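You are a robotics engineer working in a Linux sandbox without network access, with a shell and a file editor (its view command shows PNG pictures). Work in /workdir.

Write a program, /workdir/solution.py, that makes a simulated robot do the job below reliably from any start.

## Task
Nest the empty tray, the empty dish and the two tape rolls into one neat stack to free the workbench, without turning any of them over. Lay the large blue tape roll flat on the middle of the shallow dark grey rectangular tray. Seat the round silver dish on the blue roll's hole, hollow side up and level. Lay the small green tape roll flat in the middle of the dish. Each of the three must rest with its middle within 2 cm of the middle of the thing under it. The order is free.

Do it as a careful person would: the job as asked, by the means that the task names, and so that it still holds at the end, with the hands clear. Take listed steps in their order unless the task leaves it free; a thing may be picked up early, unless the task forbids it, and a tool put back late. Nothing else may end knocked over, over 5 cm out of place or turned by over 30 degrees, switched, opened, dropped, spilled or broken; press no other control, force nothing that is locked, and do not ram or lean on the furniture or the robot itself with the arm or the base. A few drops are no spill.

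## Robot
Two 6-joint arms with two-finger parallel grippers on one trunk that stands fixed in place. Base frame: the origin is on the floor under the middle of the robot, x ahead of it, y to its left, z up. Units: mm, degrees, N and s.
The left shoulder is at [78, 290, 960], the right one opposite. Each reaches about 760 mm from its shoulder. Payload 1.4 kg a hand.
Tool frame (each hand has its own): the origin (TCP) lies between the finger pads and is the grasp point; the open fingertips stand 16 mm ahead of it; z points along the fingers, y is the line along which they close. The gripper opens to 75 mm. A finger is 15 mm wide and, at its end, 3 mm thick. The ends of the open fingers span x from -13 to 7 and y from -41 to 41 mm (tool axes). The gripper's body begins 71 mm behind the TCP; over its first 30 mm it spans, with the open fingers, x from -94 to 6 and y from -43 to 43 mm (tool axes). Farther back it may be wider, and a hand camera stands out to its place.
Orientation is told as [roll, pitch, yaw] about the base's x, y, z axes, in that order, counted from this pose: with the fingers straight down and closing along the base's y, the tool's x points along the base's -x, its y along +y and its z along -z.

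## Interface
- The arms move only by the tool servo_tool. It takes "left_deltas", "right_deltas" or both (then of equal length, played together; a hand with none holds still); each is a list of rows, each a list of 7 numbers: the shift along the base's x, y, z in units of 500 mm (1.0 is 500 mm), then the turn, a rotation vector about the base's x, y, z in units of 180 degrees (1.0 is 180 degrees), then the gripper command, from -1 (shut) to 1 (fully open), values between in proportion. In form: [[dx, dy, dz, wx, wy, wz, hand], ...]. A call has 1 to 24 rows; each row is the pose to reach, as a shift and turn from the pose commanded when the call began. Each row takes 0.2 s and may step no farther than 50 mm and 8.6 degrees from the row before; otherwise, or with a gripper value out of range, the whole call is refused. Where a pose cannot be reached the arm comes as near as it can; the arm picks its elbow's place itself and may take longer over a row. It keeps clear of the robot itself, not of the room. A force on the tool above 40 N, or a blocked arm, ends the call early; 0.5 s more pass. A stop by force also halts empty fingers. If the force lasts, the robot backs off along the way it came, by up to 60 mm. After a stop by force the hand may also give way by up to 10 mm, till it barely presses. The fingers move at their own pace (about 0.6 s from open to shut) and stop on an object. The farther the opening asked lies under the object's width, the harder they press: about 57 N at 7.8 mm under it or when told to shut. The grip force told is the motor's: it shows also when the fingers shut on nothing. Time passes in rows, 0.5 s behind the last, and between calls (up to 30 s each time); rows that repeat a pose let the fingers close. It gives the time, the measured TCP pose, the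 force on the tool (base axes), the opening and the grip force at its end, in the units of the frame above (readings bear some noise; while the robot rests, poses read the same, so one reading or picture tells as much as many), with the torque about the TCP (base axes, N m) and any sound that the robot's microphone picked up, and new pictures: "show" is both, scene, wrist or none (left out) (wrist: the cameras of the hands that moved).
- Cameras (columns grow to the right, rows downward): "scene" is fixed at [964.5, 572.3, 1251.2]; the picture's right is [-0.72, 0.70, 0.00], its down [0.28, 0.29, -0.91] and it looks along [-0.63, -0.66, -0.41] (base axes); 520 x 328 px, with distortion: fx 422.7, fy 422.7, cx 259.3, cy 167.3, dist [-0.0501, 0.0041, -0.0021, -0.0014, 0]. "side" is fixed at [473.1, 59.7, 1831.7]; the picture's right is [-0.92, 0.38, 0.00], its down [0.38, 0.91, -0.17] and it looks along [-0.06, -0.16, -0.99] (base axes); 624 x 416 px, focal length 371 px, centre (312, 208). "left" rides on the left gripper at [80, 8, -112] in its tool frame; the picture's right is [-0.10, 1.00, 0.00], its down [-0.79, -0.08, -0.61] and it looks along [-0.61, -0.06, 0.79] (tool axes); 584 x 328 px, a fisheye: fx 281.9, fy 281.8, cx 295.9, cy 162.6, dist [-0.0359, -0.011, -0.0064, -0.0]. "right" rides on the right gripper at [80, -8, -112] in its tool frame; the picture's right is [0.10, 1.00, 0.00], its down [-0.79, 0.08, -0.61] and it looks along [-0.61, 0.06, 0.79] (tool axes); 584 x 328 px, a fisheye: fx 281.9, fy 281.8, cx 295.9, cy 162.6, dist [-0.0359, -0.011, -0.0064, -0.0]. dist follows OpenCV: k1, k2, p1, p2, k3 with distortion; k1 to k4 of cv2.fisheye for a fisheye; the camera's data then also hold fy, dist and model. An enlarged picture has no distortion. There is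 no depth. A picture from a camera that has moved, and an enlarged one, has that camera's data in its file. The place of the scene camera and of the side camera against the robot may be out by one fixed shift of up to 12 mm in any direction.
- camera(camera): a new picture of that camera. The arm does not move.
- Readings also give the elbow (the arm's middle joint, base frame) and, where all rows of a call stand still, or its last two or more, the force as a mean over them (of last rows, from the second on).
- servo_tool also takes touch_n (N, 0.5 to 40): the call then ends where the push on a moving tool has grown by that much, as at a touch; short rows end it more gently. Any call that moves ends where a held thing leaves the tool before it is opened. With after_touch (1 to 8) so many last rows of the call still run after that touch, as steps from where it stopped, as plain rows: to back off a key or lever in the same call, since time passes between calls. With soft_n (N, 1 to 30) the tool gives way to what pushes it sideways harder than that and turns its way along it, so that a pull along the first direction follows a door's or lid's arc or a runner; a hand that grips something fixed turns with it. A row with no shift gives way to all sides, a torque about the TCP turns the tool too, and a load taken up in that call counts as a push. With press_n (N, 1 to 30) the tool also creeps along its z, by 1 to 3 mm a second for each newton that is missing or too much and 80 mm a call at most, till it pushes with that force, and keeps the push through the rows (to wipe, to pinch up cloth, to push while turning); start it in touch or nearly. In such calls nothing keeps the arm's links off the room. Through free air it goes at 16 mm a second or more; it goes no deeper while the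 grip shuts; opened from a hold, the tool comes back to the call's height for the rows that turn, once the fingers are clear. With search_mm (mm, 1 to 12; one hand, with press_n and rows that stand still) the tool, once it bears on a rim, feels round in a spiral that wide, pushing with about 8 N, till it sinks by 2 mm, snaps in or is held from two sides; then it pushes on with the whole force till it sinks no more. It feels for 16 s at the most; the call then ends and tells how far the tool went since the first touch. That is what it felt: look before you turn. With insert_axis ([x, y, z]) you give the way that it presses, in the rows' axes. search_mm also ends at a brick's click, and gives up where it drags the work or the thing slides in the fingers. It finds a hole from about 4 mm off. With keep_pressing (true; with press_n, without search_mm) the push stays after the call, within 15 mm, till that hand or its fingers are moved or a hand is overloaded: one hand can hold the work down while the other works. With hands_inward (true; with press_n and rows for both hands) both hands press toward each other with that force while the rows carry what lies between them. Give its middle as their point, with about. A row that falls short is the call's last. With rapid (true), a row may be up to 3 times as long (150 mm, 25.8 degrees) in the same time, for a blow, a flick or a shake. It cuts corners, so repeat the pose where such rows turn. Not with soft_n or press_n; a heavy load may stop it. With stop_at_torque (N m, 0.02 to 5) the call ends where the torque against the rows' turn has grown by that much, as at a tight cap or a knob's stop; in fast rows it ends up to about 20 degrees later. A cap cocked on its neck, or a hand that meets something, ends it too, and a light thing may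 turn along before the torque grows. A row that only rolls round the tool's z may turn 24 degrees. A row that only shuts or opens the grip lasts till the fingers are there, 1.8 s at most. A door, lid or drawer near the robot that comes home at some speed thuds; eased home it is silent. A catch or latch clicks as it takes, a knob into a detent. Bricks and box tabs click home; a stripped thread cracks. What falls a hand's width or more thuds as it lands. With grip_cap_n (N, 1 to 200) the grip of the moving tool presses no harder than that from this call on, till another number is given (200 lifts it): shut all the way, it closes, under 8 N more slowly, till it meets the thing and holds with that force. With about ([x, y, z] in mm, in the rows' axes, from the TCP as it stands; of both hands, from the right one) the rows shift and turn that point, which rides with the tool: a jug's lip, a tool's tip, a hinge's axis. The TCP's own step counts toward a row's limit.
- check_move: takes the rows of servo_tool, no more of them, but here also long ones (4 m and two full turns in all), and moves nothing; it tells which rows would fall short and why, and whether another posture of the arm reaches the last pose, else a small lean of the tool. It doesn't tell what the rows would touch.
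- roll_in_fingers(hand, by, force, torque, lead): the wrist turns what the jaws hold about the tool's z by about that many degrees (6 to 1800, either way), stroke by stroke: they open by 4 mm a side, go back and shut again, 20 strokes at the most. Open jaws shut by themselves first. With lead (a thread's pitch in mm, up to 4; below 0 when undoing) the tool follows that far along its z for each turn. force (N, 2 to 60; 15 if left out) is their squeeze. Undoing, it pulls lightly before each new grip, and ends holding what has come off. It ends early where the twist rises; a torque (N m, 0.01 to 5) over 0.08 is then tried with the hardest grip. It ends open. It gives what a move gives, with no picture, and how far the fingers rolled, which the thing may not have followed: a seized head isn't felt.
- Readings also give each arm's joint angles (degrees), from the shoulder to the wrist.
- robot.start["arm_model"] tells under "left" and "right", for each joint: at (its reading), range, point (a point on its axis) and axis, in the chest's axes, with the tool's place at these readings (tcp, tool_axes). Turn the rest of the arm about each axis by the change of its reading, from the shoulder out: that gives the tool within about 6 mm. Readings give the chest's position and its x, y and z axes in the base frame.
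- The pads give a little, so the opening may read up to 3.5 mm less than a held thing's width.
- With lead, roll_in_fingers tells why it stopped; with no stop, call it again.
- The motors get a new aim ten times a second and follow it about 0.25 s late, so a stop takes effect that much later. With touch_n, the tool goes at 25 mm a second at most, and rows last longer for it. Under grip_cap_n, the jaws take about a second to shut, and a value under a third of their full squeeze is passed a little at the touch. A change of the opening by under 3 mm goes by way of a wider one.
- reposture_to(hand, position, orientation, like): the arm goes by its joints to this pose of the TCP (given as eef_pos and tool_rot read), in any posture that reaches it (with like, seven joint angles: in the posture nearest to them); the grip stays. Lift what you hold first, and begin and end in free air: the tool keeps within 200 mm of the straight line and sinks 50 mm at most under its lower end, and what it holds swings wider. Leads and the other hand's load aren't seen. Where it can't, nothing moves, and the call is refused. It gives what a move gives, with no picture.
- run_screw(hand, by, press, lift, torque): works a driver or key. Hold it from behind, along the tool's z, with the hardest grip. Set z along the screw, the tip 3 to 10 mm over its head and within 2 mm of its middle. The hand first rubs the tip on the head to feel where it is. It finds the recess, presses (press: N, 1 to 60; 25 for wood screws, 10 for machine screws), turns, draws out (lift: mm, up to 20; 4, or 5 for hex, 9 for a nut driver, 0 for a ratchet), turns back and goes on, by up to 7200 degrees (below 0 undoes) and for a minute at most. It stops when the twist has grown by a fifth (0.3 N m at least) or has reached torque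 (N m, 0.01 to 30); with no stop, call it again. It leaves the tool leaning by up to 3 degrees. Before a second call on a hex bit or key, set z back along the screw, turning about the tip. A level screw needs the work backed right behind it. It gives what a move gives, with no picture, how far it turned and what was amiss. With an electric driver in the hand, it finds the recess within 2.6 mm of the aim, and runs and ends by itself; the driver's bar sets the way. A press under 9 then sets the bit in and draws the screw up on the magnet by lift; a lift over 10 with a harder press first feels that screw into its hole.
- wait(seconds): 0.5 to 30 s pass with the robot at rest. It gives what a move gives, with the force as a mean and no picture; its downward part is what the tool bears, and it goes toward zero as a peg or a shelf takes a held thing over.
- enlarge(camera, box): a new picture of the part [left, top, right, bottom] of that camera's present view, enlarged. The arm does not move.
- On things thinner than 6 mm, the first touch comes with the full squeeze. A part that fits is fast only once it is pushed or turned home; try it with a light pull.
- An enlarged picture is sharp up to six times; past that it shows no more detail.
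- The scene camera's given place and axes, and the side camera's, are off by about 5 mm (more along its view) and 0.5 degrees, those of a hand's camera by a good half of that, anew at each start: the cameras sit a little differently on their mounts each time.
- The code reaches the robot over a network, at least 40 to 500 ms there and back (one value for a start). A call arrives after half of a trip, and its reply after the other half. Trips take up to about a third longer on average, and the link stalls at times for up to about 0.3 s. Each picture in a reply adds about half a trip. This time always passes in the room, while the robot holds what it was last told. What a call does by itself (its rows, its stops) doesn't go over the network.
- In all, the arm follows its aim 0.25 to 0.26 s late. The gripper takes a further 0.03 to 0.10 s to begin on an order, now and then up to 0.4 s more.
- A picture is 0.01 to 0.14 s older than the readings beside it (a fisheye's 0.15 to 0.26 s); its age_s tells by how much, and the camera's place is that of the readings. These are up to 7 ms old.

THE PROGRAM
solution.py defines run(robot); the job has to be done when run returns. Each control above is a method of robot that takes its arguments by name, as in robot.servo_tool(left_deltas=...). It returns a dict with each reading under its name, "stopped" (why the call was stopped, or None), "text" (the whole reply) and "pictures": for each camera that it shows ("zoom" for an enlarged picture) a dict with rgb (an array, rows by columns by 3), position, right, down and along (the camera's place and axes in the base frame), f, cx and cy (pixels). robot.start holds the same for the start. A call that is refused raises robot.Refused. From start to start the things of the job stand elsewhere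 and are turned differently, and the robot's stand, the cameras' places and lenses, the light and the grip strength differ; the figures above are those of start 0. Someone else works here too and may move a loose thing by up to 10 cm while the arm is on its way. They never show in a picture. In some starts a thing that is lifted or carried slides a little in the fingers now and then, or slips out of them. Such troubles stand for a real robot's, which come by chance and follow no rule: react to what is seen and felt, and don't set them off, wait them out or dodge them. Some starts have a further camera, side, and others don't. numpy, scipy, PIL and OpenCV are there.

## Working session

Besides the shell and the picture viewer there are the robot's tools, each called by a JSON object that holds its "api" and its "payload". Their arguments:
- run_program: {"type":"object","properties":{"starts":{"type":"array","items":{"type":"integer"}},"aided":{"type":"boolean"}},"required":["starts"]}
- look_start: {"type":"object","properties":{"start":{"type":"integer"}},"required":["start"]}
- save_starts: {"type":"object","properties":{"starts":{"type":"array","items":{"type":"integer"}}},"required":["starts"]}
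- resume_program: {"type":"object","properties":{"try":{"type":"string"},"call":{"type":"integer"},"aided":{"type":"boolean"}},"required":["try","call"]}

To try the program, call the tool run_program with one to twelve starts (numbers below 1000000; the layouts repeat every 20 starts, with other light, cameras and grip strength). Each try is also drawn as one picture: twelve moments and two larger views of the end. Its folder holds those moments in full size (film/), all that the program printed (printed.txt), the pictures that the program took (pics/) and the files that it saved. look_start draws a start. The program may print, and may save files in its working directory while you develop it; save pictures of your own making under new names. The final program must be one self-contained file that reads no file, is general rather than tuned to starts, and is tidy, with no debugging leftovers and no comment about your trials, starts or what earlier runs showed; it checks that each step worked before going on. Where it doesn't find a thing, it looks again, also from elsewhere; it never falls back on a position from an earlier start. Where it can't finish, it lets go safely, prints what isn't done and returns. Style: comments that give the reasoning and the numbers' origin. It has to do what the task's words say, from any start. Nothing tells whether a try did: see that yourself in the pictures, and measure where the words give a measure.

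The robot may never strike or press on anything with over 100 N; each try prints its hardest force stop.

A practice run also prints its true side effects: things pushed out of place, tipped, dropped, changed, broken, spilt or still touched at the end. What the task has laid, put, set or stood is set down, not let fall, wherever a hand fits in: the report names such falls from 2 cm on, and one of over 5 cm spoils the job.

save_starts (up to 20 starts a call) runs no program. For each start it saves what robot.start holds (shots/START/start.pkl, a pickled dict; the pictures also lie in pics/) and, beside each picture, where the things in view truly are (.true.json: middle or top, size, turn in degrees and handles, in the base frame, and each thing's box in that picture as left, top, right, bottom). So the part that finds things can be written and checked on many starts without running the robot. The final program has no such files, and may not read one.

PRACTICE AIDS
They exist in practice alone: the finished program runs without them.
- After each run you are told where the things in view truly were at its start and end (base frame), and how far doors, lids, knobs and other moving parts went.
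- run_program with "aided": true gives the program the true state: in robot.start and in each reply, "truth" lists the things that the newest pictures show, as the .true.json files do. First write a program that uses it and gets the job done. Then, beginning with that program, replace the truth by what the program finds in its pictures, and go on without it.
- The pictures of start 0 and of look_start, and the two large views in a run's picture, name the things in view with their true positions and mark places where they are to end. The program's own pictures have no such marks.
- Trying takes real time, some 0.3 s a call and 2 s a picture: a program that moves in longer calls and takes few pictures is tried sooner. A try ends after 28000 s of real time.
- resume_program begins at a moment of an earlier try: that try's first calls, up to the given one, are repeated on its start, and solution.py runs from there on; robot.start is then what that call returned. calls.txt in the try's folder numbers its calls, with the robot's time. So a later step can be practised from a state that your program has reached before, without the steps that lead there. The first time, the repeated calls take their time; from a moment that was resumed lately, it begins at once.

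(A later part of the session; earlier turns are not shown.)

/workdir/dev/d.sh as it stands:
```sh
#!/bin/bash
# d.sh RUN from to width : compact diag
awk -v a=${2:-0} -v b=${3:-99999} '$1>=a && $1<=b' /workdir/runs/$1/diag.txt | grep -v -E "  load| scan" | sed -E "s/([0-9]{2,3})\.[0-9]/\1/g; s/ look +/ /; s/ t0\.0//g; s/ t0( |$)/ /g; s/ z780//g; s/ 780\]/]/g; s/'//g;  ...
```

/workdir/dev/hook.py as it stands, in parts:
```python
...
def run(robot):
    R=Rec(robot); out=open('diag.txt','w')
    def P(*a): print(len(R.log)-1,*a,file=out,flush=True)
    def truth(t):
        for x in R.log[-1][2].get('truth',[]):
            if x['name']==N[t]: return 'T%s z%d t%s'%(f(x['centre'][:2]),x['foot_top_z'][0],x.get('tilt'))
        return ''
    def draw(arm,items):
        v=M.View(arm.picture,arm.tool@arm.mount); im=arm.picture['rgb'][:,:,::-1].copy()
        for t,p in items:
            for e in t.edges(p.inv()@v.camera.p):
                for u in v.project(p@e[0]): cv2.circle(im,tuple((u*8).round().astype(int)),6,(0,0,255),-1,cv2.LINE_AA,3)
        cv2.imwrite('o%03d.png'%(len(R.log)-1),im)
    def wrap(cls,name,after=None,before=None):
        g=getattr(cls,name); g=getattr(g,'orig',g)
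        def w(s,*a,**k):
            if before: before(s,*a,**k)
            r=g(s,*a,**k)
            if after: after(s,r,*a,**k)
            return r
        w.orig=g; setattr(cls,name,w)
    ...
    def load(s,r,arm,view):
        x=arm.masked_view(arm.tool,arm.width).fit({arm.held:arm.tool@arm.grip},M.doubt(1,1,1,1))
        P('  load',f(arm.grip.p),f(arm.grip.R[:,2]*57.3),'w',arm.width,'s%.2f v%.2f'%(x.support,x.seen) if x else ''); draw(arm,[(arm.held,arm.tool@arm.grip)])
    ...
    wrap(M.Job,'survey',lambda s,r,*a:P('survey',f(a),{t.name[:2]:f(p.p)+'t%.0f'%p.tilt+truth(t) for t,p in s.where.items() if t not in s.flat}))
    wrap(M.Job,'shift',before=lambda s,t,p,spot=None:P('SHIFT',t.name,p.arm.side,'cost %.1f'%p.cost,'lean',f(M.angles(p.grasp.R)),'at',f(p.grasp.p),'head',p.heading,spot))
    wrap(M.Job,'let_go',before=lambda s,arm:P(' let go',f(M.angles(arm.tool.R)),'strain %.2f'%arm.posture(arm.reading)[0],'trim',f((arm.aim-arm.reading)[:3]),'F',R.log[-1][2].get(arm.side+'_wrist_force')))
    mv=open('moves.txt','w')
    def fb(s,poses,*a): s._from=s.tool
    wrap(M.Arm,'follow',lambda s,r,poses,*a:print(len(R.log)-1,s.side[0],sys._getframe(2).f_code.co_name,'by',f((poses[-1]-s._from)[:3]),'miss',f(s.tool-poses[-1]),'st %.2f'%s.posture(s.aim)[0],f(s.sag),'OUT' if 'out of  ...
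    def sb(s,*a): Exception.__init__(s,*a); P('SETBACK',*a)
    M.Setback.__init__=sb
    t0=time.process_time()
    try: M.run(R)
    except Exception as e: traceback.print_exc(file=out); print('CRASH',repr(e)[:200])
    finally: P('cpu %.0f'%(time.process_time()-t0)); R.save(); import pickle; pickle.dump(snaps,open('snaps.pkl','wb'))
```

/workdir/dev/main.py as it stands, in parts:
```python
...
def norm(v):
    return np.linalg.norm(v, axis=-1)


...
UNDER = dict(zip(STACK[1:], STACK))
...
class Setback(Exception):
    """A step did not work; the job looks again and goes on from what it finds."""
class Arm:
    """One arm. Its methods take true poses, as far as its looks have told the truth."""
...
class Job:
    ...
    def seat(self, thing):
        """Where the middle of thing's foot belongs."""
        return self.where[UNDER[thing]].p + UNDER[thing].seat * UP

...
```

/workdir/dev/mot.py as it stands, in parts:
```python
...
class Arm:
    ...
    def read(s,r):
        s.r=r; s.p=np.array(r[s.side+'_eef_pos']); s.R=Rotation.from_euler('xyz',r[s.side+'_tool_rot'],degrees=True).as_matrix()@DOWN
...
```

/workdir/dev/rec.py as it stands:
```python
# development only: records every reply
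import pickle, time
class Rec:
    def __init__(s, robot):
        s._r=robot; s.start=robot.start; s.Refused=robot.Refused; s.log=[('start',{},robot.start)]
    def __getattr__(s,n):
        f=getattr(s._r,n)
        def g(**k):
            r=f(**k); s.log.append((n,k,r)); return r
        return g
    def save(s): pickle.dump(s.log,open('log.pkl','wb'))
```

```bash
cd /workdir/dev && cp main.py main_v5.py && python3 - <<'E'
s=open('hook.py').read()
s=s.replace("    R=Rec(robot); out=","    R=Rec(robot)\n    import os\n    if os.path.exists('/workdir/dev/noside'): R.start=dict(R.start,pictures={k:v for k,v in R.start['pictures'].items() if k!='side'})\n    out=")
open('hook.py','w').write(s)
E
touch noside
```

```text
(no output)
```

{"api": "run_program", "payload": {"starts": [43,44,47,48,49,50,51,52,53,54,55,56], "aided": true}}

```text
start 43: the program ran to its end; ended at 146 s after 103 calls; force stops 0; side effects: none; picture: runs/016_start43/film.png
truly, at the start (base frame, mm): masking tape middle [577.0, -329.0, 792.0], turned 86.0 degrees; antistatic tray middle [607.0, -49.0, 788.0], turned -76.0 degrees; screw dish middle [396.0, 90.0, 794.0], turned 170.0 degrees; insulating tape middle [344.0, -101.0, 789.0], turned 139.0 degrees; spare eight-pin plug middle [608.0, -446.0, 785.0], turned -90.0 degrees; six-pin plug middle [610.0, -540.0, 785.0], turned -90.0 degrees
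truly, at the end (base frame, mm): masking tape middle [609.0, -48.0, 798.0], turned 147.0 degrees; antistatic tray middle [607.0, -49.0, 788.0], turned -76.0 degrees; screw dish middle [609.0, -48.0, 825.0], turned 151.0 degrees; insulating tape middle [609.0, -48.0, 826.0], turned -156.0 degrees; spare eight-pin plug middle [608.0, -446.0, 785.0], turned -90.0 degrees; six-pin plug middle [610.0, -540.0, 785.0], turned -90.0 degrees; wall plug middle [660.0, 370.0, 835.0], turned -90.0 degrees; spare plug lead middle [641.0, -490.0, 784.0]; spare plug lead middle [644.0, -488.0, 783.0]; spare plug lead middle [646.0, -487.0, 782.0]
truly, parts that move: spare plug latch turns from 0 (shut) to 14 (open) degrees: -0 at the start, -0 to -0 on the way, -0 at the end; six-pin plug latch turns from 0 (shut) to 14 (open) degrees: -0 at the start, -0 to -0 on the way, -0 at the end; bench socket switch turns from -12 (shut) to 12 (open) degrees: -12 at the start, -12 to -12 on the way, -12 at the end; power supply switch turns from -12 (shut) to 12 (open) degrees: -12 at the start, -12 to -12 on the way, -12 at the end
The stack is complete.

start 44: the program ran to its end; ended at 172 s after 119 calls; force stops 0; side effects: none; picture: runs/016_start44/film.png
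truly, at the start (base frame, mm): masking tape middle [550.0, -282.0, 792.0], turned 43.0 degrees; antistatic tray middle [647.0, -66.0, 788.0], turned 73.0 degrees; screw dish middle [557.0, 368.0, 794.0], turned 154.0 degrees; insulating tape middle [459.0, -69.0, 789.0], turned -134.0 degrees
truly, at the end (base frame, mm): masking tape middle [649.0, -63.0, 798.0], turned 68.0 degrees; antistatic tray middle [647.0, -66.0, 788.0], turned 73.0 degrees; screw dish middle [655.0, -66.0, 825.0], turned 179.0 degrees; insulating tape middle [655.0, -65.0, 826.0], turned -110.0 degrees
truly, parts that move: spare plug latch turns from 0 (shut) to 14 (open) degrees: -0 at the start, -0 to -0 on the way, -0 at the end; six-pin plug latch turns from 0 (shut) to 14 (open) degrees: -0 at the start, -0 to -0 on the way, -0 at the end; power supply switch turns from -12 (shut) to 12 (open) degrees: -12 at the start, -12 to -12 on the way, -12 at the end; bench socket switch turns from -12 (shut) to 12 (open) degrees: -12 at the start, -12 to -12 on the way, -12 at the end
Looking again: the blue roll lies elsewhere than planned
Looking again: the dish lies elsewhere than planned
Looking again: the green roll lies elsewhere than planned
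The stack is complete.

start 47: the program ran to its end; ended at 230 s after 164 calls; force stops 0; side effects: none; picture: runs/016_start47/film.png
truly, at the start (base frame, mm): masking tape middle [594.0, -155.0, 792.0], turned -165.0 degrees; antistatic tray middle [578.0, 13.0, 788.0], turned -77.0 degrees; screw dish middle [462.0, 192.0, 794.0], turned -75.0 degrees; insulating tape middle [397.0, -38.0, 789.0], turned -160.0 degrees; six-pin plug middle [610.0, -490.0, 785.0], turned -90.0 degrees; two-pin plug middle [611.0, -506.0, 785.0], turned -90.0 degrees; spare eight-pin plug middle [608.0, -396.0, 785.0], turned -90.0 degrees; usb stick middle [605.0, -615.0, 784.0], turned -160.0 degrees; spare plug lead middle [641.0, -440.0, 784.0]; spare plug lead middle [644.0, -438.0, 783.0]; spare plug lead middle [646.0, -437.0, 782.0]; spare plug lead middle [648.0, -435.0, 782.0]; mains lead middle [711.0, 207.0, 790.0]
truly, at the end (base frame, mm): masking tape middle [586.0, -6.0, 798.0], turned -101.0 degrees; antistatic tray middle [587.0, -11.0, 788.0], turned -66.0 degrees; screw dish middle [584.0, -5.0, 825.0], turned -51.0 degrees; insulating tape middle [585.0, -4.0, 826.0], turned -169.0 degrees; spare eight-pin plug middle [608.0, -396.0, 785.0], turned -90.0 degrees; six-pin plug middle [610.0, -490.0, 785.0], turned -90.0 degrees; wall plug middle [660.0, 420.0, 835.0], turned -90.0 degrees; spare plug lead middle [641.0, -440.0, 784.0]; spare plug lead middle [644.0, -438.0, 783.0]; spare plug lead middle [646.0, -437.0, 782.0]; spare plug lead middle [648.0, -435.0, 782.0]
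truly, parts that move: power supply switch turns from -12 (shut) to 12 (open) degrees: -12 at the start, -12 to -12 on the way, -12 at the end; spare plug latch turns from 0 (shut) to 14 (open) degrees: -0 at the start, -0 to -0 on the way, -0 at the end; bench socket switch turns from -12 (shut) to 12 (open) degrees: -12 at the start, -12 to -12 on the way, -12 at the end
Looking again: stopped in row 10 (left hand): the held thing left the tool; the commanded pose is now the measured one
Looking again: stopped in row 1 (left hand): the held thing left the tool; the commanded pose is now the measured one
Looking again: stopped in row 9 (left hand): the held thing left the tool; the commanded pose is now the measured one
The stack is complete.

start 48: the program ran to its end; ended at 170 s after 98 calls; force stops 0; side effects: none; picture: runs/016_start48/film.png
truly, at the start (base frame, mm): masking tape middle [579.0, -133.0, 792.0], turned -124.0 degrees; antistatic tray middle [394.0, 67.0, 788.0], turned 103.0 degrees; screw dish middle [464.0, 343.0, 794.0], turned -30.0 degrees; insulating tape middle [353.0, -117.0, 789.0], turned 68.0 degrees; six-pin plug latch middle [612.0, -490.0, 792.0], turned to -0.0 degrees (shut 0.0, open 14.0); spare eight-pin plug middle [608.0, -396.0, 785.0], turned -90.0 degrees; six-pin plug middle [610.0, -490.0, 785.0], turned -90.0 degrees; two-pin plug middle [611.0, -506.0, 785.0], turned -90.0 degrees; spare plug lead middle [641.0, -440.0, 784.0]; spare plug lead middle [644.0, -438.0, 783.0]; spare plug lead middle [646.0, -437.0, 782.0]; spare plug lead middle [648.0, -435.0, 782.0]; usb stick middle [605.0, -615.0, 784.0], turned -160.0 degrees
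truly, at the end (base frame, mm): masking tape middle [395.0, 68.0, 798.0], turned -85.0 degrees; antistatic tray middle [394.0, 67.0, 788.0], turned 103.0 degrees; screw dish middle [393.0, 68.0, 825.0], turned -23.0 degrees; insulating tape middle [392.0, 68.0, 826.0], turned 72.0 degrees; spare eight-pin plug middle [608.0, -396.0, 785.0], turned -90.0 degrees; six-pin plug latch middle [612.0, -490.0, 792.0], turned to -0.0 degrees (shut 0.0, open 14.0); six-pin plug middle [610.0, -490.0, 785.0], turned -90.0 degrees; two-pin plug middle [611.0, -506.0, 785.0], turned -90.0 degrees; wall plug middle [660.0, 420.0, 835.0], turned -90.0 degrees; spare plug lead middle [641.0, -440.0, 784.0]; spare plug lead middle [644.0, -438.0, 783.0]; spare plug lead middle [646.0, -437.0, 782.0]; spare plug lead middle [648.0, -435.0, 782.0]
truly, parts that move: six-pin plug latch turns from 0 (shut) to 14 (open) degrees: -0 at the start, -0 to -0 on the way, -0 at the end; power supply switch turns from -12 (shut) to 12 (open) degrees: -12 at the start, -12 to -12 on the way, -12 at the end; bench socket switch turns from -12 (shut) to 12 (open) degrees: -12 at the start, -12 to -12 on the way, -12 at the end
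The stack is complete.

start 49: the program ran to its end; ended at 179 s after 102 calls; force stops 0; side effects: none; picture: runs/016_start49/film.png
truly, at the start (base frame, mm): masking tape middle [654.0, -340.0, 792.0], turned -174.0 degrees; antistatic tray middle [575.0, -55.0, 788.0], turned -68.0 degrees; screw dish middle [484.0, 317.0, 794.0], turned 24.0 degrees; insulating tape middle [383.0, -259.0, 789.0], turned -107.0 degrees
truly, at the end (base frame, mm): masking tape middle [577.0, -52.0, 798.0], turned -131.0 degrees; antistatic tray middle [575.0, -55.0, 788.0], turned -68.0 degrees; screw dish middle [578.0, -52.0, 825.0], turned 44.0 degrees; insulating tape middle [577.0, -53.0, 826.0], turned -75.0 degrees
truly, parts that move: spare plug latch turns from 0 (shut) to 14 (open) degrees: -0 at the start, -0 to -0 on the way, -0 at the end; power supply switch turns from -12 (shut) to 12 (open) degrees: -12 at the start, -12 to -12 on the way, -12 at the end; bench socket switch turns from -12 (shut) to 12 (open) degrees: -12 at the start, -12 to -12 on the way, -12 at the end
The stack is complete.

start 50: the program ran to its end; ended at 222 s after 130 calls; force stops 0; side effects: none; picture: runs/016_start50/film.png
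truly, at the start (base frame, mm): masking tape middle [686.0, -125.0, 792.0], turned -20.0 degrees; antistatic tray middle [640.0, 43.0, 788.0], turned 85.0 degrees; screw dish middle [510.0, 368.0, 794.0], turned 114.0 degrees; insulating tape middle [428.0, -56.0, 789.0], turned 48.0 degrees; six-pin plug middle [660.0, -490.0, 785.0], turned -90.0 degrees; spare eight-pin plug middle [658.0, -396.0, 785.0], turned -90.0 degrees
truly, at the end (base frame, mm): masking tape middle [641.0, 44.0, 798.0], turned -49.0 degrees; antistatic tray middle [640.0, 43.0, 788.0], turned 85.0 degrees; screw dish middle [638.0, 43.0, 825.0], turned 151.0 degrees; insulating tape middle [642.0, 44.0, 826.0], turned 21.0 degrees
truly, parts that move: bench socket switch turns from -12 (shut) to 12 (open) degrees: -12 at the start, -12 to -12 on the way, -12 at the end; power supply switch turns from -12 (shut) to 12 (open) degrees: -12 at the start, -12 to -12 on the way, -12 at the end; spare plug latch turns from 0 (shut) to 14 (open) degrees: -0 at the start, -0 to -0 on the way, -0 at the end; six-pin plug latch turns from 0 (shut) to 14 (open) degrees: -0 at the start, -0 to -0 on the way, -0 at the end
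Looking again: the blue roll lies elsewhere than planned
Looking again: the green roll lies elsewhere than planned
The stack is complete.

start 51: the program ran to its end; ended at 166 s after 103 calls; force stops 0; side effects: none; picture: runs/016_start51/film.png
truly, at the start (base frame, mm): masking tape middle [405.0, -258.0, 792.0], turned 158.0 degrees; antistatic tray middle [565.0, -12.0, 788.0], turned 32.0 degrees; screw dish middle [514.0, 294.0, 794.0], turned -5.0 degrees; insulating tape middle [381.0, -4.0, 789.0], turned 113.0 degrees; spare eight-pin plug middle [608.0, -446.0, 785.0], turned -90.0 degrees; six-pin plug latch middle [612.0, -540.0, 792.0], turned to -0.0 degrees (shut 0.0, open 14.0); six-pin plug middle [610.0, -540.0, 785.0], turned -90.0 degrees; two-pin plug middle [611.0, -556.0, 785.0], turned -90.0 degrees; spare plug lead middle [641.0, -490.0, 784.0]; spare plug lead middle [644.0, -488.0, 783.0]; spare plug lead middle [646.0, -487.0, 782.0]; spare plug lead middle [648.0, -485.0, 782.0]; usb stick middle [605.0, -665.0, 784.0], turned -160.0 degrees; mains lead middle [711.0, 157.0, 790.0]; wall plug middle [660.0, 370.0, 835.0], turned -90.0 degrees
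truly, at the end (base frame, mm): masking tape middle [568.0, -10.0, 798.0], turned 149.0 degrees; antistatic tray middle [565.0, -12.0, 788.0], turned 32.0 degrees; screw dish middle [569.0, -9.0, 825.0], turned -2.0 degrees; insulating tape middle [569.0, -10.0, 826.0], turned 137.0 degrees; spare eight-pin plug middle [608.0, -446.0, 785.0], turned -90.0 degrees; six-pin plug latch middle [612.0, -540.0, 792.0], turned to -0.0 degrees (shut 0.0, open 14.0); six-pin plug middle [610.0, -540.0, 785.0], turned -90.0 degrees; two-pin plug middle [611.0, -556.0, 785.0], turned -90.0 degrees; wall plug middle [660.0, 370.0, 835.0], turned -90.0 degrees; spare plug lead middle [641.0, -490.0, 784.0]; spare plug lead middle [644.0, -488.0, 783.0]; spare plug lead middle [646.0, -487.0, 782.0]; spare plug lead middle [648.0, -485.0, 782.0]
truly, parts that move: six-pin plug latch turns from 0 (shut) to 14 (open) degrees: -0 at the start, -0 to -0 on the way, -0 at the end; power supply switch turns from -12 (shut) to 12 (open) degrees: -12 at the start, -12 to -12 on the way, -12 at the end; spare plug latch turns from 0 (shut) to 14 (open) degrees: -0 at the start, -0 to -0 on the way, -0 at the end; bench socket switch turns from -12 (shut) to 12 (open) degrees: -12 at the start, -12 to -12 on the way, -12 at the end
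Looking again: the blue roll lies elsewhere than planned
The stack is complete.

start 52: the program ran to its end; ended at 231 s after 152 calls; force stops 0; side effects: none; picture: runs/016_start52/film.png
truly, at the start (base frame, mm): masking tape middle [654.0, -200.0, 792.0], turned 77.0 degrees; antistatic tray middle [694.0, 34.0, 788.0], turned -96.0 degrees; screw dish middle [555.0, 204.0, 794.0], turned -19.0 degrees; insulating tape middle [439.0, 44.0, 789.0], turned 105.0 degrees; spare plug latch middle [660.0, -396.0, 792.0], turned to -0.0 degrees (shut 0.0, open 14.0); six-pin plug middle [660.0, -490.0, 785.0], turned -90.0 degrees
truly, at the end (base frame, mm): masking tape middle [695.0, 35.0, 798.0], turned 61.0 degrees; antistatic tray middle [694.0, 34.0, 788.0], turned -96.0 degrees; screw dish middle [698.0, 34.0, 825.0], turned 30.0 degrees; insulating tape middle [697.0, 34.0, 826.0], turned 81.0 degrees
truly, parts that move: spare plug latch turns from 0 (shut) to 14 (open) degrees: -0 at the start, -0 to -0 on the way, -0 at the end; bench socket switch turns from -12 (shut) to 12 (open) degrees: -12 at the start, -12 to -12 on the way, -12 at the end; six-pin plug latch turns from 0 (shut) to 14 (open) degrees: -0 at the start, -0 to -0 on the way, -0 at the end; power supply switch turns from -12 (shut) to 12 (open) degrees: -12 at the start, -12 to -12 on the way, -12 at the end
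The stack is complete.

start 53: the program ran to its end; ended at 172 s after 109 calls; force stops 0; side effects: none; picture: runs/016_start53/film.png
truly, at the start (base frame, mm): masking tape middle [492.0, -245.0, 792.0], turned -79.0 degrees; antistatic tray middle [601.0, 53.0, 788.0], turned 25.0 degrees; screw dish middle [389.0, 197.0, 794.0], turned -93.0 degrees; insulating tape middle [381.0, -64.0, 789.0], turned -5.0 degrees; two-pin plug middle [611.0, -456.0, 785.0], turned -90.0 degrees; six-pin plug middle [610.0, -440.0, 785.0], turned -90.0 degrees; usb stick middle [605.0, -565.0, 784.0], turned -160.0 degrees; spare eight-pin plug middle [608.0, -346.0, 785.0], turned -90.0 degrees
truly, at the end (base frame, mm): masking tape middle [603.0, 53.0, 798.0], turned -28.0 degrees; antistatic tray middle [601.0, 53.0, 788.0], turned 25.0 degrees; screw dish middle [603.0, 52.0, 825.0], turned -78.0 degrees; insulating tape middle [604.0, 53.0, 826.0], turned -28.0 degrees; six-pin plug middle [610.0, -440.0, 785.0], turned -90.0 degrees; spare eight-pin plug middle [608.0, -346.0, 785.0], turned -90.0 degrees; usb stick middle [605.0, -565.0, 784.0], turned -160.0 degrees; wall plug middle [660.0, 470.0, 835.0], turned -90.0 degrees; spare plug lead middle [641.0, -390.0, 784.0]; spare plug lead middle [644.0, -388.0, 783.0]
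truly, parts that move: power supply switch turns from -12 (shut) to 12 (open) degrees: -12 at the start, -12 to -12 on the way, -12 at the end; six-pin plug latch turns from 0 (shut) to 14 (open) degrees: -0 at the start, -0 to -0 on the way, -0 at the end; spare plug latch turns from 0 (shut) to 14 (open) degrees: -0 at the start, -0 to -0 on the way, -0 at the end; bench socket switch turns from -12 (shut) to 12 (open) degrees: -12 at the start, -12 to -12 on the way, -12 at the end
Looking again: the blue roll is not where it was
The stack is complete.

start 54: the program ran to its end; ended at 162 s after 100 calls; force stops 0; side effects: none; picture: runs/016_start54/film.png
truly, at the start (base frame, mm): masking tape middle [611.0, -285.0, 792.0], turned 25.0 degrees; antistatic tray middle [588.0, 12.0, 788.0], turned 112.0 degrees; screw dish middle [570.0, 235.0, 794.0], turned 1.0 degrees; insulating tape middle [409.0, -42.0, 789.0], turned 52.0 degrees
truly, at the end (base frame, mm): masking tape middle [589.0, 15.0, 798.0], turned 96.0 degrees; antistatic tray middle [588.0, 12.0, 788.0], turned 112.0 degrees; screw dish middle [588.0, 16.0, 825.0], turned 2.0 degrees; insulating tape middle [588.0, 15.0, 826.0], turned 20.0 degrees
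truly, parts that move: power supply switch turns from -12 (shut) to 12 (open) degrees: -12 at the start, -12 to -12 on the way, -12 at the end; spare plug latch turns from 0 (shut) to 14 (open) degrees: -0 at the start, -0 to -0 on the way, -0 at the end; six-pin plug latch turns from 0 (shut) to 14 (open) degrees: -0 at the start, -0 to -0 on the way, -0 at the end; bench socket switch turns from -12 (shut) to 12 (open) degrees: -12 at the start, -12 to -12 on the way, -12 at the end
The stack is complete.

start 55: the program ran to its end; ended at 173 s after 115 calls; force stops 0; side effects: none; picture: runs/016_start55/film.png
truly, at the start (base frame, mm): masking tape middle [498.0, -162.0, 792.0], turned -124.0 degrees; antistatic tray middle [366.0, 54.0, 788.0], turned -104.0 degrees; screw dish middle [373.0, 267.0, 794.0], turned 32.0 degrees; insulating tape middle [369.0, -153.0, 789.0], turned -92.0 degrees; six-pin plug latch middle [562.0, -490.0, 792.0], turned to -0.0 degrees (shut 0.0, open 14.0); six-pin plug middle [560.0, -490.0, 785.0], turned -90.0 degrees; two-pin plug middle [561.0, -506.0, 785.0], turned -90.0 degrees; spare eight-pin plug middle [558.0, -396.0, 785.0], turned -90.0 degrees; usb stick middle [555.0, -615.0, 784.0], turned -160.0 degrees; spare plug lead middle [591.0, -440.0, 784.0]; spare plug lead middle [594.0, -438.0, 783.0]; spare plug lead middle [596.0, -437.0, 782.0]; spare plug lead middle [598.0, -435.0, 782.0]; mains lead middle [661.0, 207.0, 790.0]; wall plug middle [610.0, 420.0, 835.0], turned -90.0 degrees
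truly, at the end (base frame, mm): masking tape middle [367.0, 54.0, 798.0], turned -59.0 degrees; antistatic tray middle [366.0, 54.0, 788.0], turned -104.0 degrees; screw dish middle [366.0, 54.0, 825.0], turned 33.0 degrees; insulating tape middle [365.0, 54.0, 826.0], turned -91.0 degrees; six-pin plug latch middle [562.0, -490.0, 792.0], turned to -0.0 degrees (shut 0.0, open 14.0); spare eight-pin plug middle [558.0, -396.0, 785.0], turned -90.0 degrees; six-pin plug middle [560.0, -490.0, 785.0], turned -90.0 degrees; two-pin plug middle [561.0, -506.0, 785.0], turned -90.0 degrees; wall plug middle [610.0, 420.0, 835.0], turned -90.0 degrees; spare plug lead middle [591.0, -440.0, 784.0]; spare plug lead middle [594.0, -438.0, 783.0]; spare plug lead middle [596.0, -437.0, 782.0]; spare plug lead middle [598.0, -435.0, 782.0]; usb stick middle [555.0, -615.0, 784.0], turned -160.0 degrees
truly, parts that move: six-pin plug latch turns from 0 (shut) to 14 (open) degrees: -0 at the start, -0 to -0 on the way, -0 at the end; spare plug latch turns from 0 (shut) to 14 (open) degrees: -0 at the start, -0 to -0 on the way, -0 at the end; bench socket switch turns from -12 (shut) to 12 (open) degrees: -12 at the start, -12 to -12 on the way, -12 at the end
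Looking again: the blue roll is not where it was
The stack is complete.

start 56: the program ran to its end; ended at 136 s after 98 calls; force stops 0; side effects: none; picture: runs/016_start56/film.png
truly, at the start (base frame, mm): masking tape middle [641.0, -127.0, 792.0], turned -78.0 degrees; antistatic tray middle [499.0, 83.0, 788.0], turned -89.0 degrees; screw dish middle [558.0, 341.0, 794.0], turned 156.0 degrees; insulating tape middle [408.0, -90.0, 789.0], turned 98.0 degrees; six-pin plug middle [660.0, -490.0, 785.0], turned -90.0 degrees; spare eight-pin plug middle [658.0, -396.0, 785.0], turned -90.0 degrees; wall plug middle [710.0, 420.0, 835.0], turned -90.0 degrees
truly, at the end (base frame, mm): masking tape middle [501.0, 84.0, 798.0], turned -61.0 degrees; antistatic tray middle [499.0, 83.0, 788.0], turned -89.0 degrees; screw dish middle [498.0, 84.0, 825.0], turned 159.0 degrees; insulating tape middle [497.0, 85.0, 826.0], turned 97.0 degrees
truly, parts that move: power supply switch turns from -12 (shut) to 12 (open) degrees: -12 at the start, -12 to -12 on the way, -12 at the end; bench socket switch turns from -12 (shut) to 12 (open) degrees: -12 at the start, -12 to -12 on the way, -12 at the end
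The stack is complete.
```

```bash
cd /workdir/dev; ./d.sh 016_start47 0 400 170 | head -60; python3 - <<'E'
import pickle, numpy as np
L=pickle.load(open('../runs/016_start47/log.pkl','rb'))
last=None
for i,(n,k,r) in enumerate(L):
    T=[(x['centre'],x['yaw']) for x in r.get('truth',[]) if x['name']=='antistatic tray']
    if T and T!=last: print(i,T); last=T
E
```

```text
3 r F de[0.2 0.6 -2.2 1.4] t:96/77/0.8 | tr [581 8.7] T[578 13] 
3 SHIFT blue roll right cost 1.3 [0.0 -38 0.0] head 0 None
5 r F de[-0.3 -0.3 0.3 0.1] b:98/100/0.6 | bl [596 -160] T[594 -155] 
9 r C de[-0.1 -0.0 0.1 -0.0] b:97/93/0.3 | bl [596 -159] T[594 -155] 
14 r C de[-0.1 -0.0 0.1 -0.0] b:91/86/0.3 | bl [596 -159] T[594 -155] 
19 r F de[-0.7 -0.1 0.0 -0.0] t:100/51/0.3 | tr [579 11] T[578 13] | H bl [580 7.5 825] t0.5 T[580 10] z823 t1
23 r C de[-0.5 -0.1 -0.0 -0.1] t:98/56/0.5 | tr [579 10] T[578 13] | H bl [577 10 800] t0.6 T[576 13] z798 t1
30 let go [2.2 -38 63] strain 0.48 trim [-3.4 -2.2 -3.7] F [11, 6.4, 0.5]
34 r F de[0.7 0.2 -0.3 0.1] t+b:80/163/0.5 t:90/60/0.7 b:94/91/0.2 | bl [582 9.2 788] t0.8 T[579 17] z786 
34 SHIFT dish left cost 0.7 [-31 -9.0 2.8] head 16 None
37 l F de[-1.0 -0.3 0.8 0.2] d:80/91/0.2 | di [468 190] T[462 192] 
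41 l C de[-0.0 0.6 0.6 -2.5] d:84/85/1.0 | di [461 191] T[462 192] 
44 l C de[-0.3 0.3 0.2 -1.0] d:83/83/0.5 | di [460 193] T[462 192] 
49 l C de[0.2 -0.1 0.1 0.3] d:87/75/0.4 | di [460 190] T[462 192] 
53 SETBACK stopped in row 10 (left hand): the held thing left the tool; the commanded pose is now the measured one
57 survey [546 33 849] {di: [506 90]t1T[509 96] t0}
59 l F de[0.1 -0.0 0.0 0.0] d:84/85/0.3 | di [507 93] t0.9 T[509 96] 
59 SHIFT dish left cost 0.7 [-31 -9.0 2.8] head 16 None
61 l F de[2.3 -0.1 -0.1 0.1] d:83/100/0.6 | di [507 95] T[509 96] 
66 l C de[0.1 0.0 -0.0 0.1] d:80/83/0.3 | di [507 93] T[509 96] 
72 l C de[-0.8 -0.1 0.2 0.1] d:85/78/0.3 | di [508 92] T[509 96] 
75 SETBACK stopped in row 1 (left hand): the held thing left the tool; the commanded pose is now the measured one
79 survey [506 94 800] {di: [508 88 781]t1T[513 93] t0}
81 l F de[-0.3 0.0 0.0 -0.1] t+b+d:81/224/0.5 t+b:76/142/0.2 d:83/81/0.3 | di [510 87 782] t0.9 T[513 93] 
81 SHIFT dish left cost 0.7 [-31 -9.0 2.8] head 16 None
83 l F de[0.7 -0.0 -0.1 -0.0] d:77/100/0.3 | di [511 92] T[513 93] 
88 l C de[0.1 -0.0 -0.0 0.1] d:83/85/0.3 | di [511 90] T[513 93] 
92 l C de[-0.0 -0.0 0.0 -0.0] d:84/79/0.2 | di [511 88] T[513 93] 
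97 l F de[-2.9 0.3 0.3 -0.4] t+b:83/101/0.9 | bl [584 -13 786] T[586 -6.0] z786 | H di [580 -60 824] t3.7 T[584 -55] z820 t4
101 l C de[0.4 -0.0 -0.1 -0.0] t+b:89/56/0.2 | bl [584 -9.2 786] T[586 -6.0] z786 | H di [583 -12 819] t0.6 T[584 -10] z819 
104 l C de[-0.2 -0.1 0.0 -0.0] t+b:86/51/0.2 | bl [585 -9.2 786] T[586 -6.0] z786 | H di [584 -8.3 817] t0.3 T[586 -6.0] z817 
106 let go [-32 -8.0 27] strain 0.00 trim [4.5 -2.2 2.9] F [-7.9, 3.1, -1.3]
110 l F de[-1.4 0.1 0.0 -0.0] t+b+d:86/134/0.5 t+b:95/57/0.7 d:75/82/0.2 | di [580 -14 810] t0.9 T[584 -5.0] z811 
110 SHIFT green roll left cost 1.3 [0.0 -38 0.0] head 0 None
112 l F de[0.6 -0.7 -0.3 0.0] g:95/100/0.8 | gr [393 -48] T[397 -38] 
116 l C de[-0.5 -0.3 -0.1 -0.0] g:94/100/0.8 | gr [394 -48] T[397 -38] 
120 l C de[0.0 -0.2 -0.1 0.0] g:91/96/0.5 | gr [395 -47] T[397 -38] 
124 SETBACK stopped in row 9 (left hand): the held thing left the tool; the commanded pose is now the measured one
129 survey [521 -74 870] {gr: [497 -101]t1T[501 -92] t0}
131 l F de[0.1 -0.1 -0.1 -0.0] g:94/100/0.2 | gr [496 -104 781] t0.9 T[501 -92] 
131 SHIFT green roll right cost 1.4 [0.0 -42 0.0] head 0 None
134 r F de[-0.5 -0.2 0.3 0.1] g:96/100/0.6 | gr [503 -94] T[501 -92] 
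138 r C de[0.2 -0.1 0.1 0.1] g:92/100/0.5 | gr [503 -94] T[501 -92] 
142 r C de[-0.0 -0.1 0.0 0.0] g:80/100/0.3 | gr [504 -94] T[501 -92] 
147 r F de[-2.1 -0.1 0.2 -0.2] t+b+d:91/124/0.6 | di [587 -8.7 811] T[584 -5.0] z811 | H gr [546 52 863] t0.6 T[543 56] z863 
150 r C de[0.7 -0.0 -0.1 -0.1] t+b+d:95/109/0.4 | di [588 -8.8 811] T[584 -5.0] z811 | H gr [585 -9.0 844] t0.1 T[582 -6.0] z845 
159 let go [-0.0 -42 24] strain 0.15 trim [-1.7 -1.1 -4.0] F [-1.8, -1.0, 0.5]
163 r F de[1.0 0.0 -0.0 -0.1] t+b+d+g:96/262/0.9 t+b+d:94/148/0.7 g:96/100/0.2 | gr [588 -10 816] t1.0 T[585 -4.0] z817 
164 cpu 22
0 [([578.0, 13.0, 788.0], -77.0)]
53 [([587.0, -11.0, 788.0], -66.0)]
```

View /workdir/runs/016_start47/film.png

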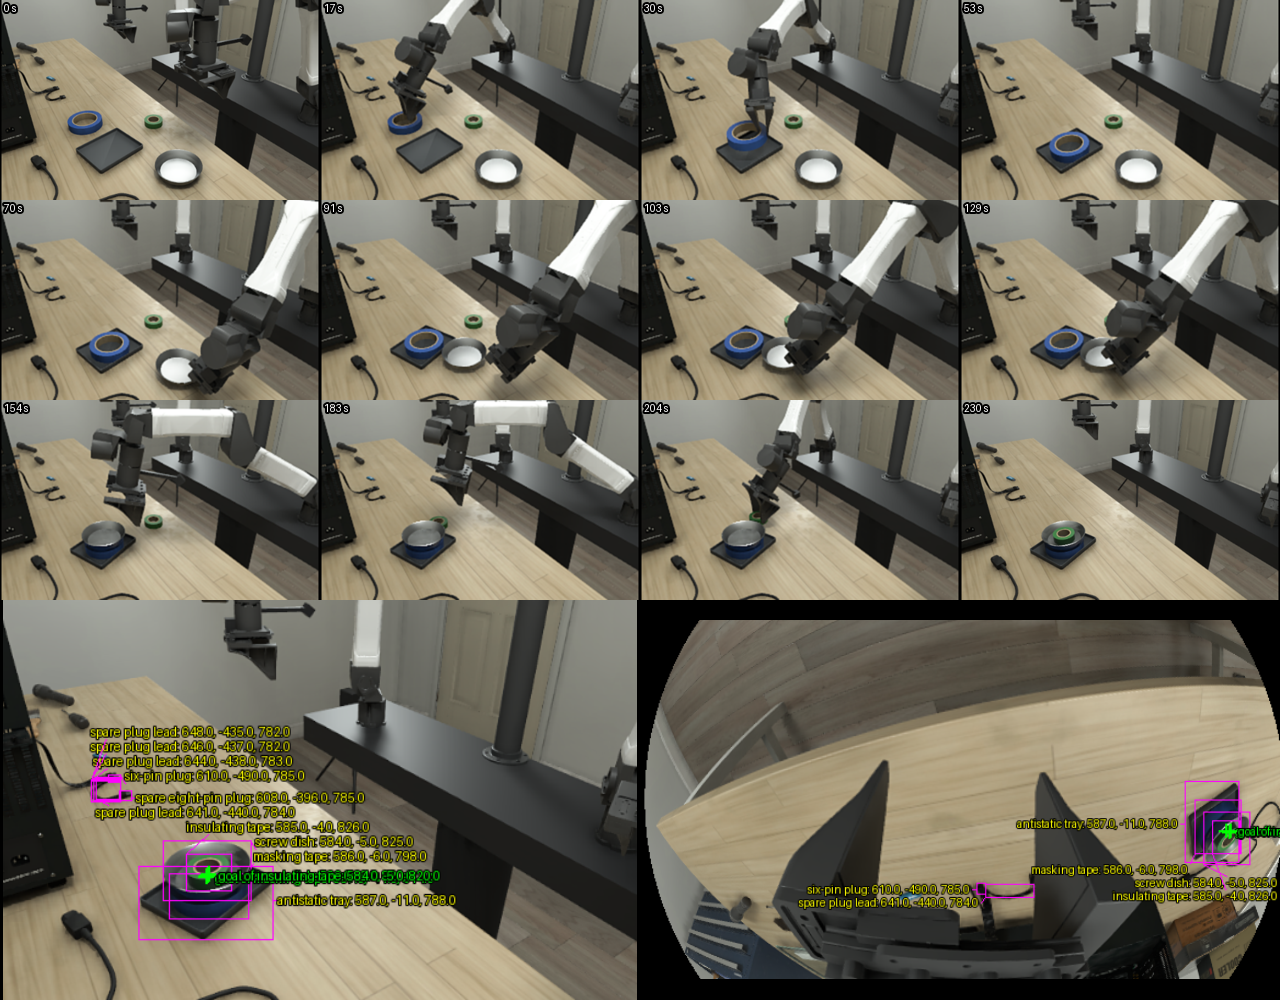

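```bash
cd /workdir/dev && rm noside && python3 - <<'E'
s=open('hook.py').read()
s=s.replace("    t0=time.process_time()\n","""    send0=getattr(M.Arm.send,'orig',M.Arm.send); M.Arm.send=send0
    if os.path.exists('/workdir/dev/drop'):
        J=[]; wrap(M.Job,'run',before=lambda s:J.append(s))
        rng=np.random.default_rng(int(abs(sum(R.start['left_eef_pos']))*10))
        todo={t:rng.uniform(25,110) for t in M.UNDER}
        def send(s,aims,show='none'):
            t=s.held
            if t in todo and M.UNDER[t] in J[0].where:
                k=[i for i,a in enumerate(aims) if M.norm((a@s.grip.p-J[0].seat(t))[:2])<todo[t]]
                if k:
                    send0(s,aims[:k[0]+1]); P('DROP',t.name,'%.0f'%todo.pop(t))
                    s.opening=min(75,t.grip.width+25); send0(s,[s.aim]*4); s.slipped=True
                    raise M.Setback('dropped')
            return send0(s,aims,show)
        send.orig=send0; M.Arm.send=send
    t0=time.process_time()
""")
open('hook.py','w').write(s)
E
touch drop
```

```text
(no output)
```

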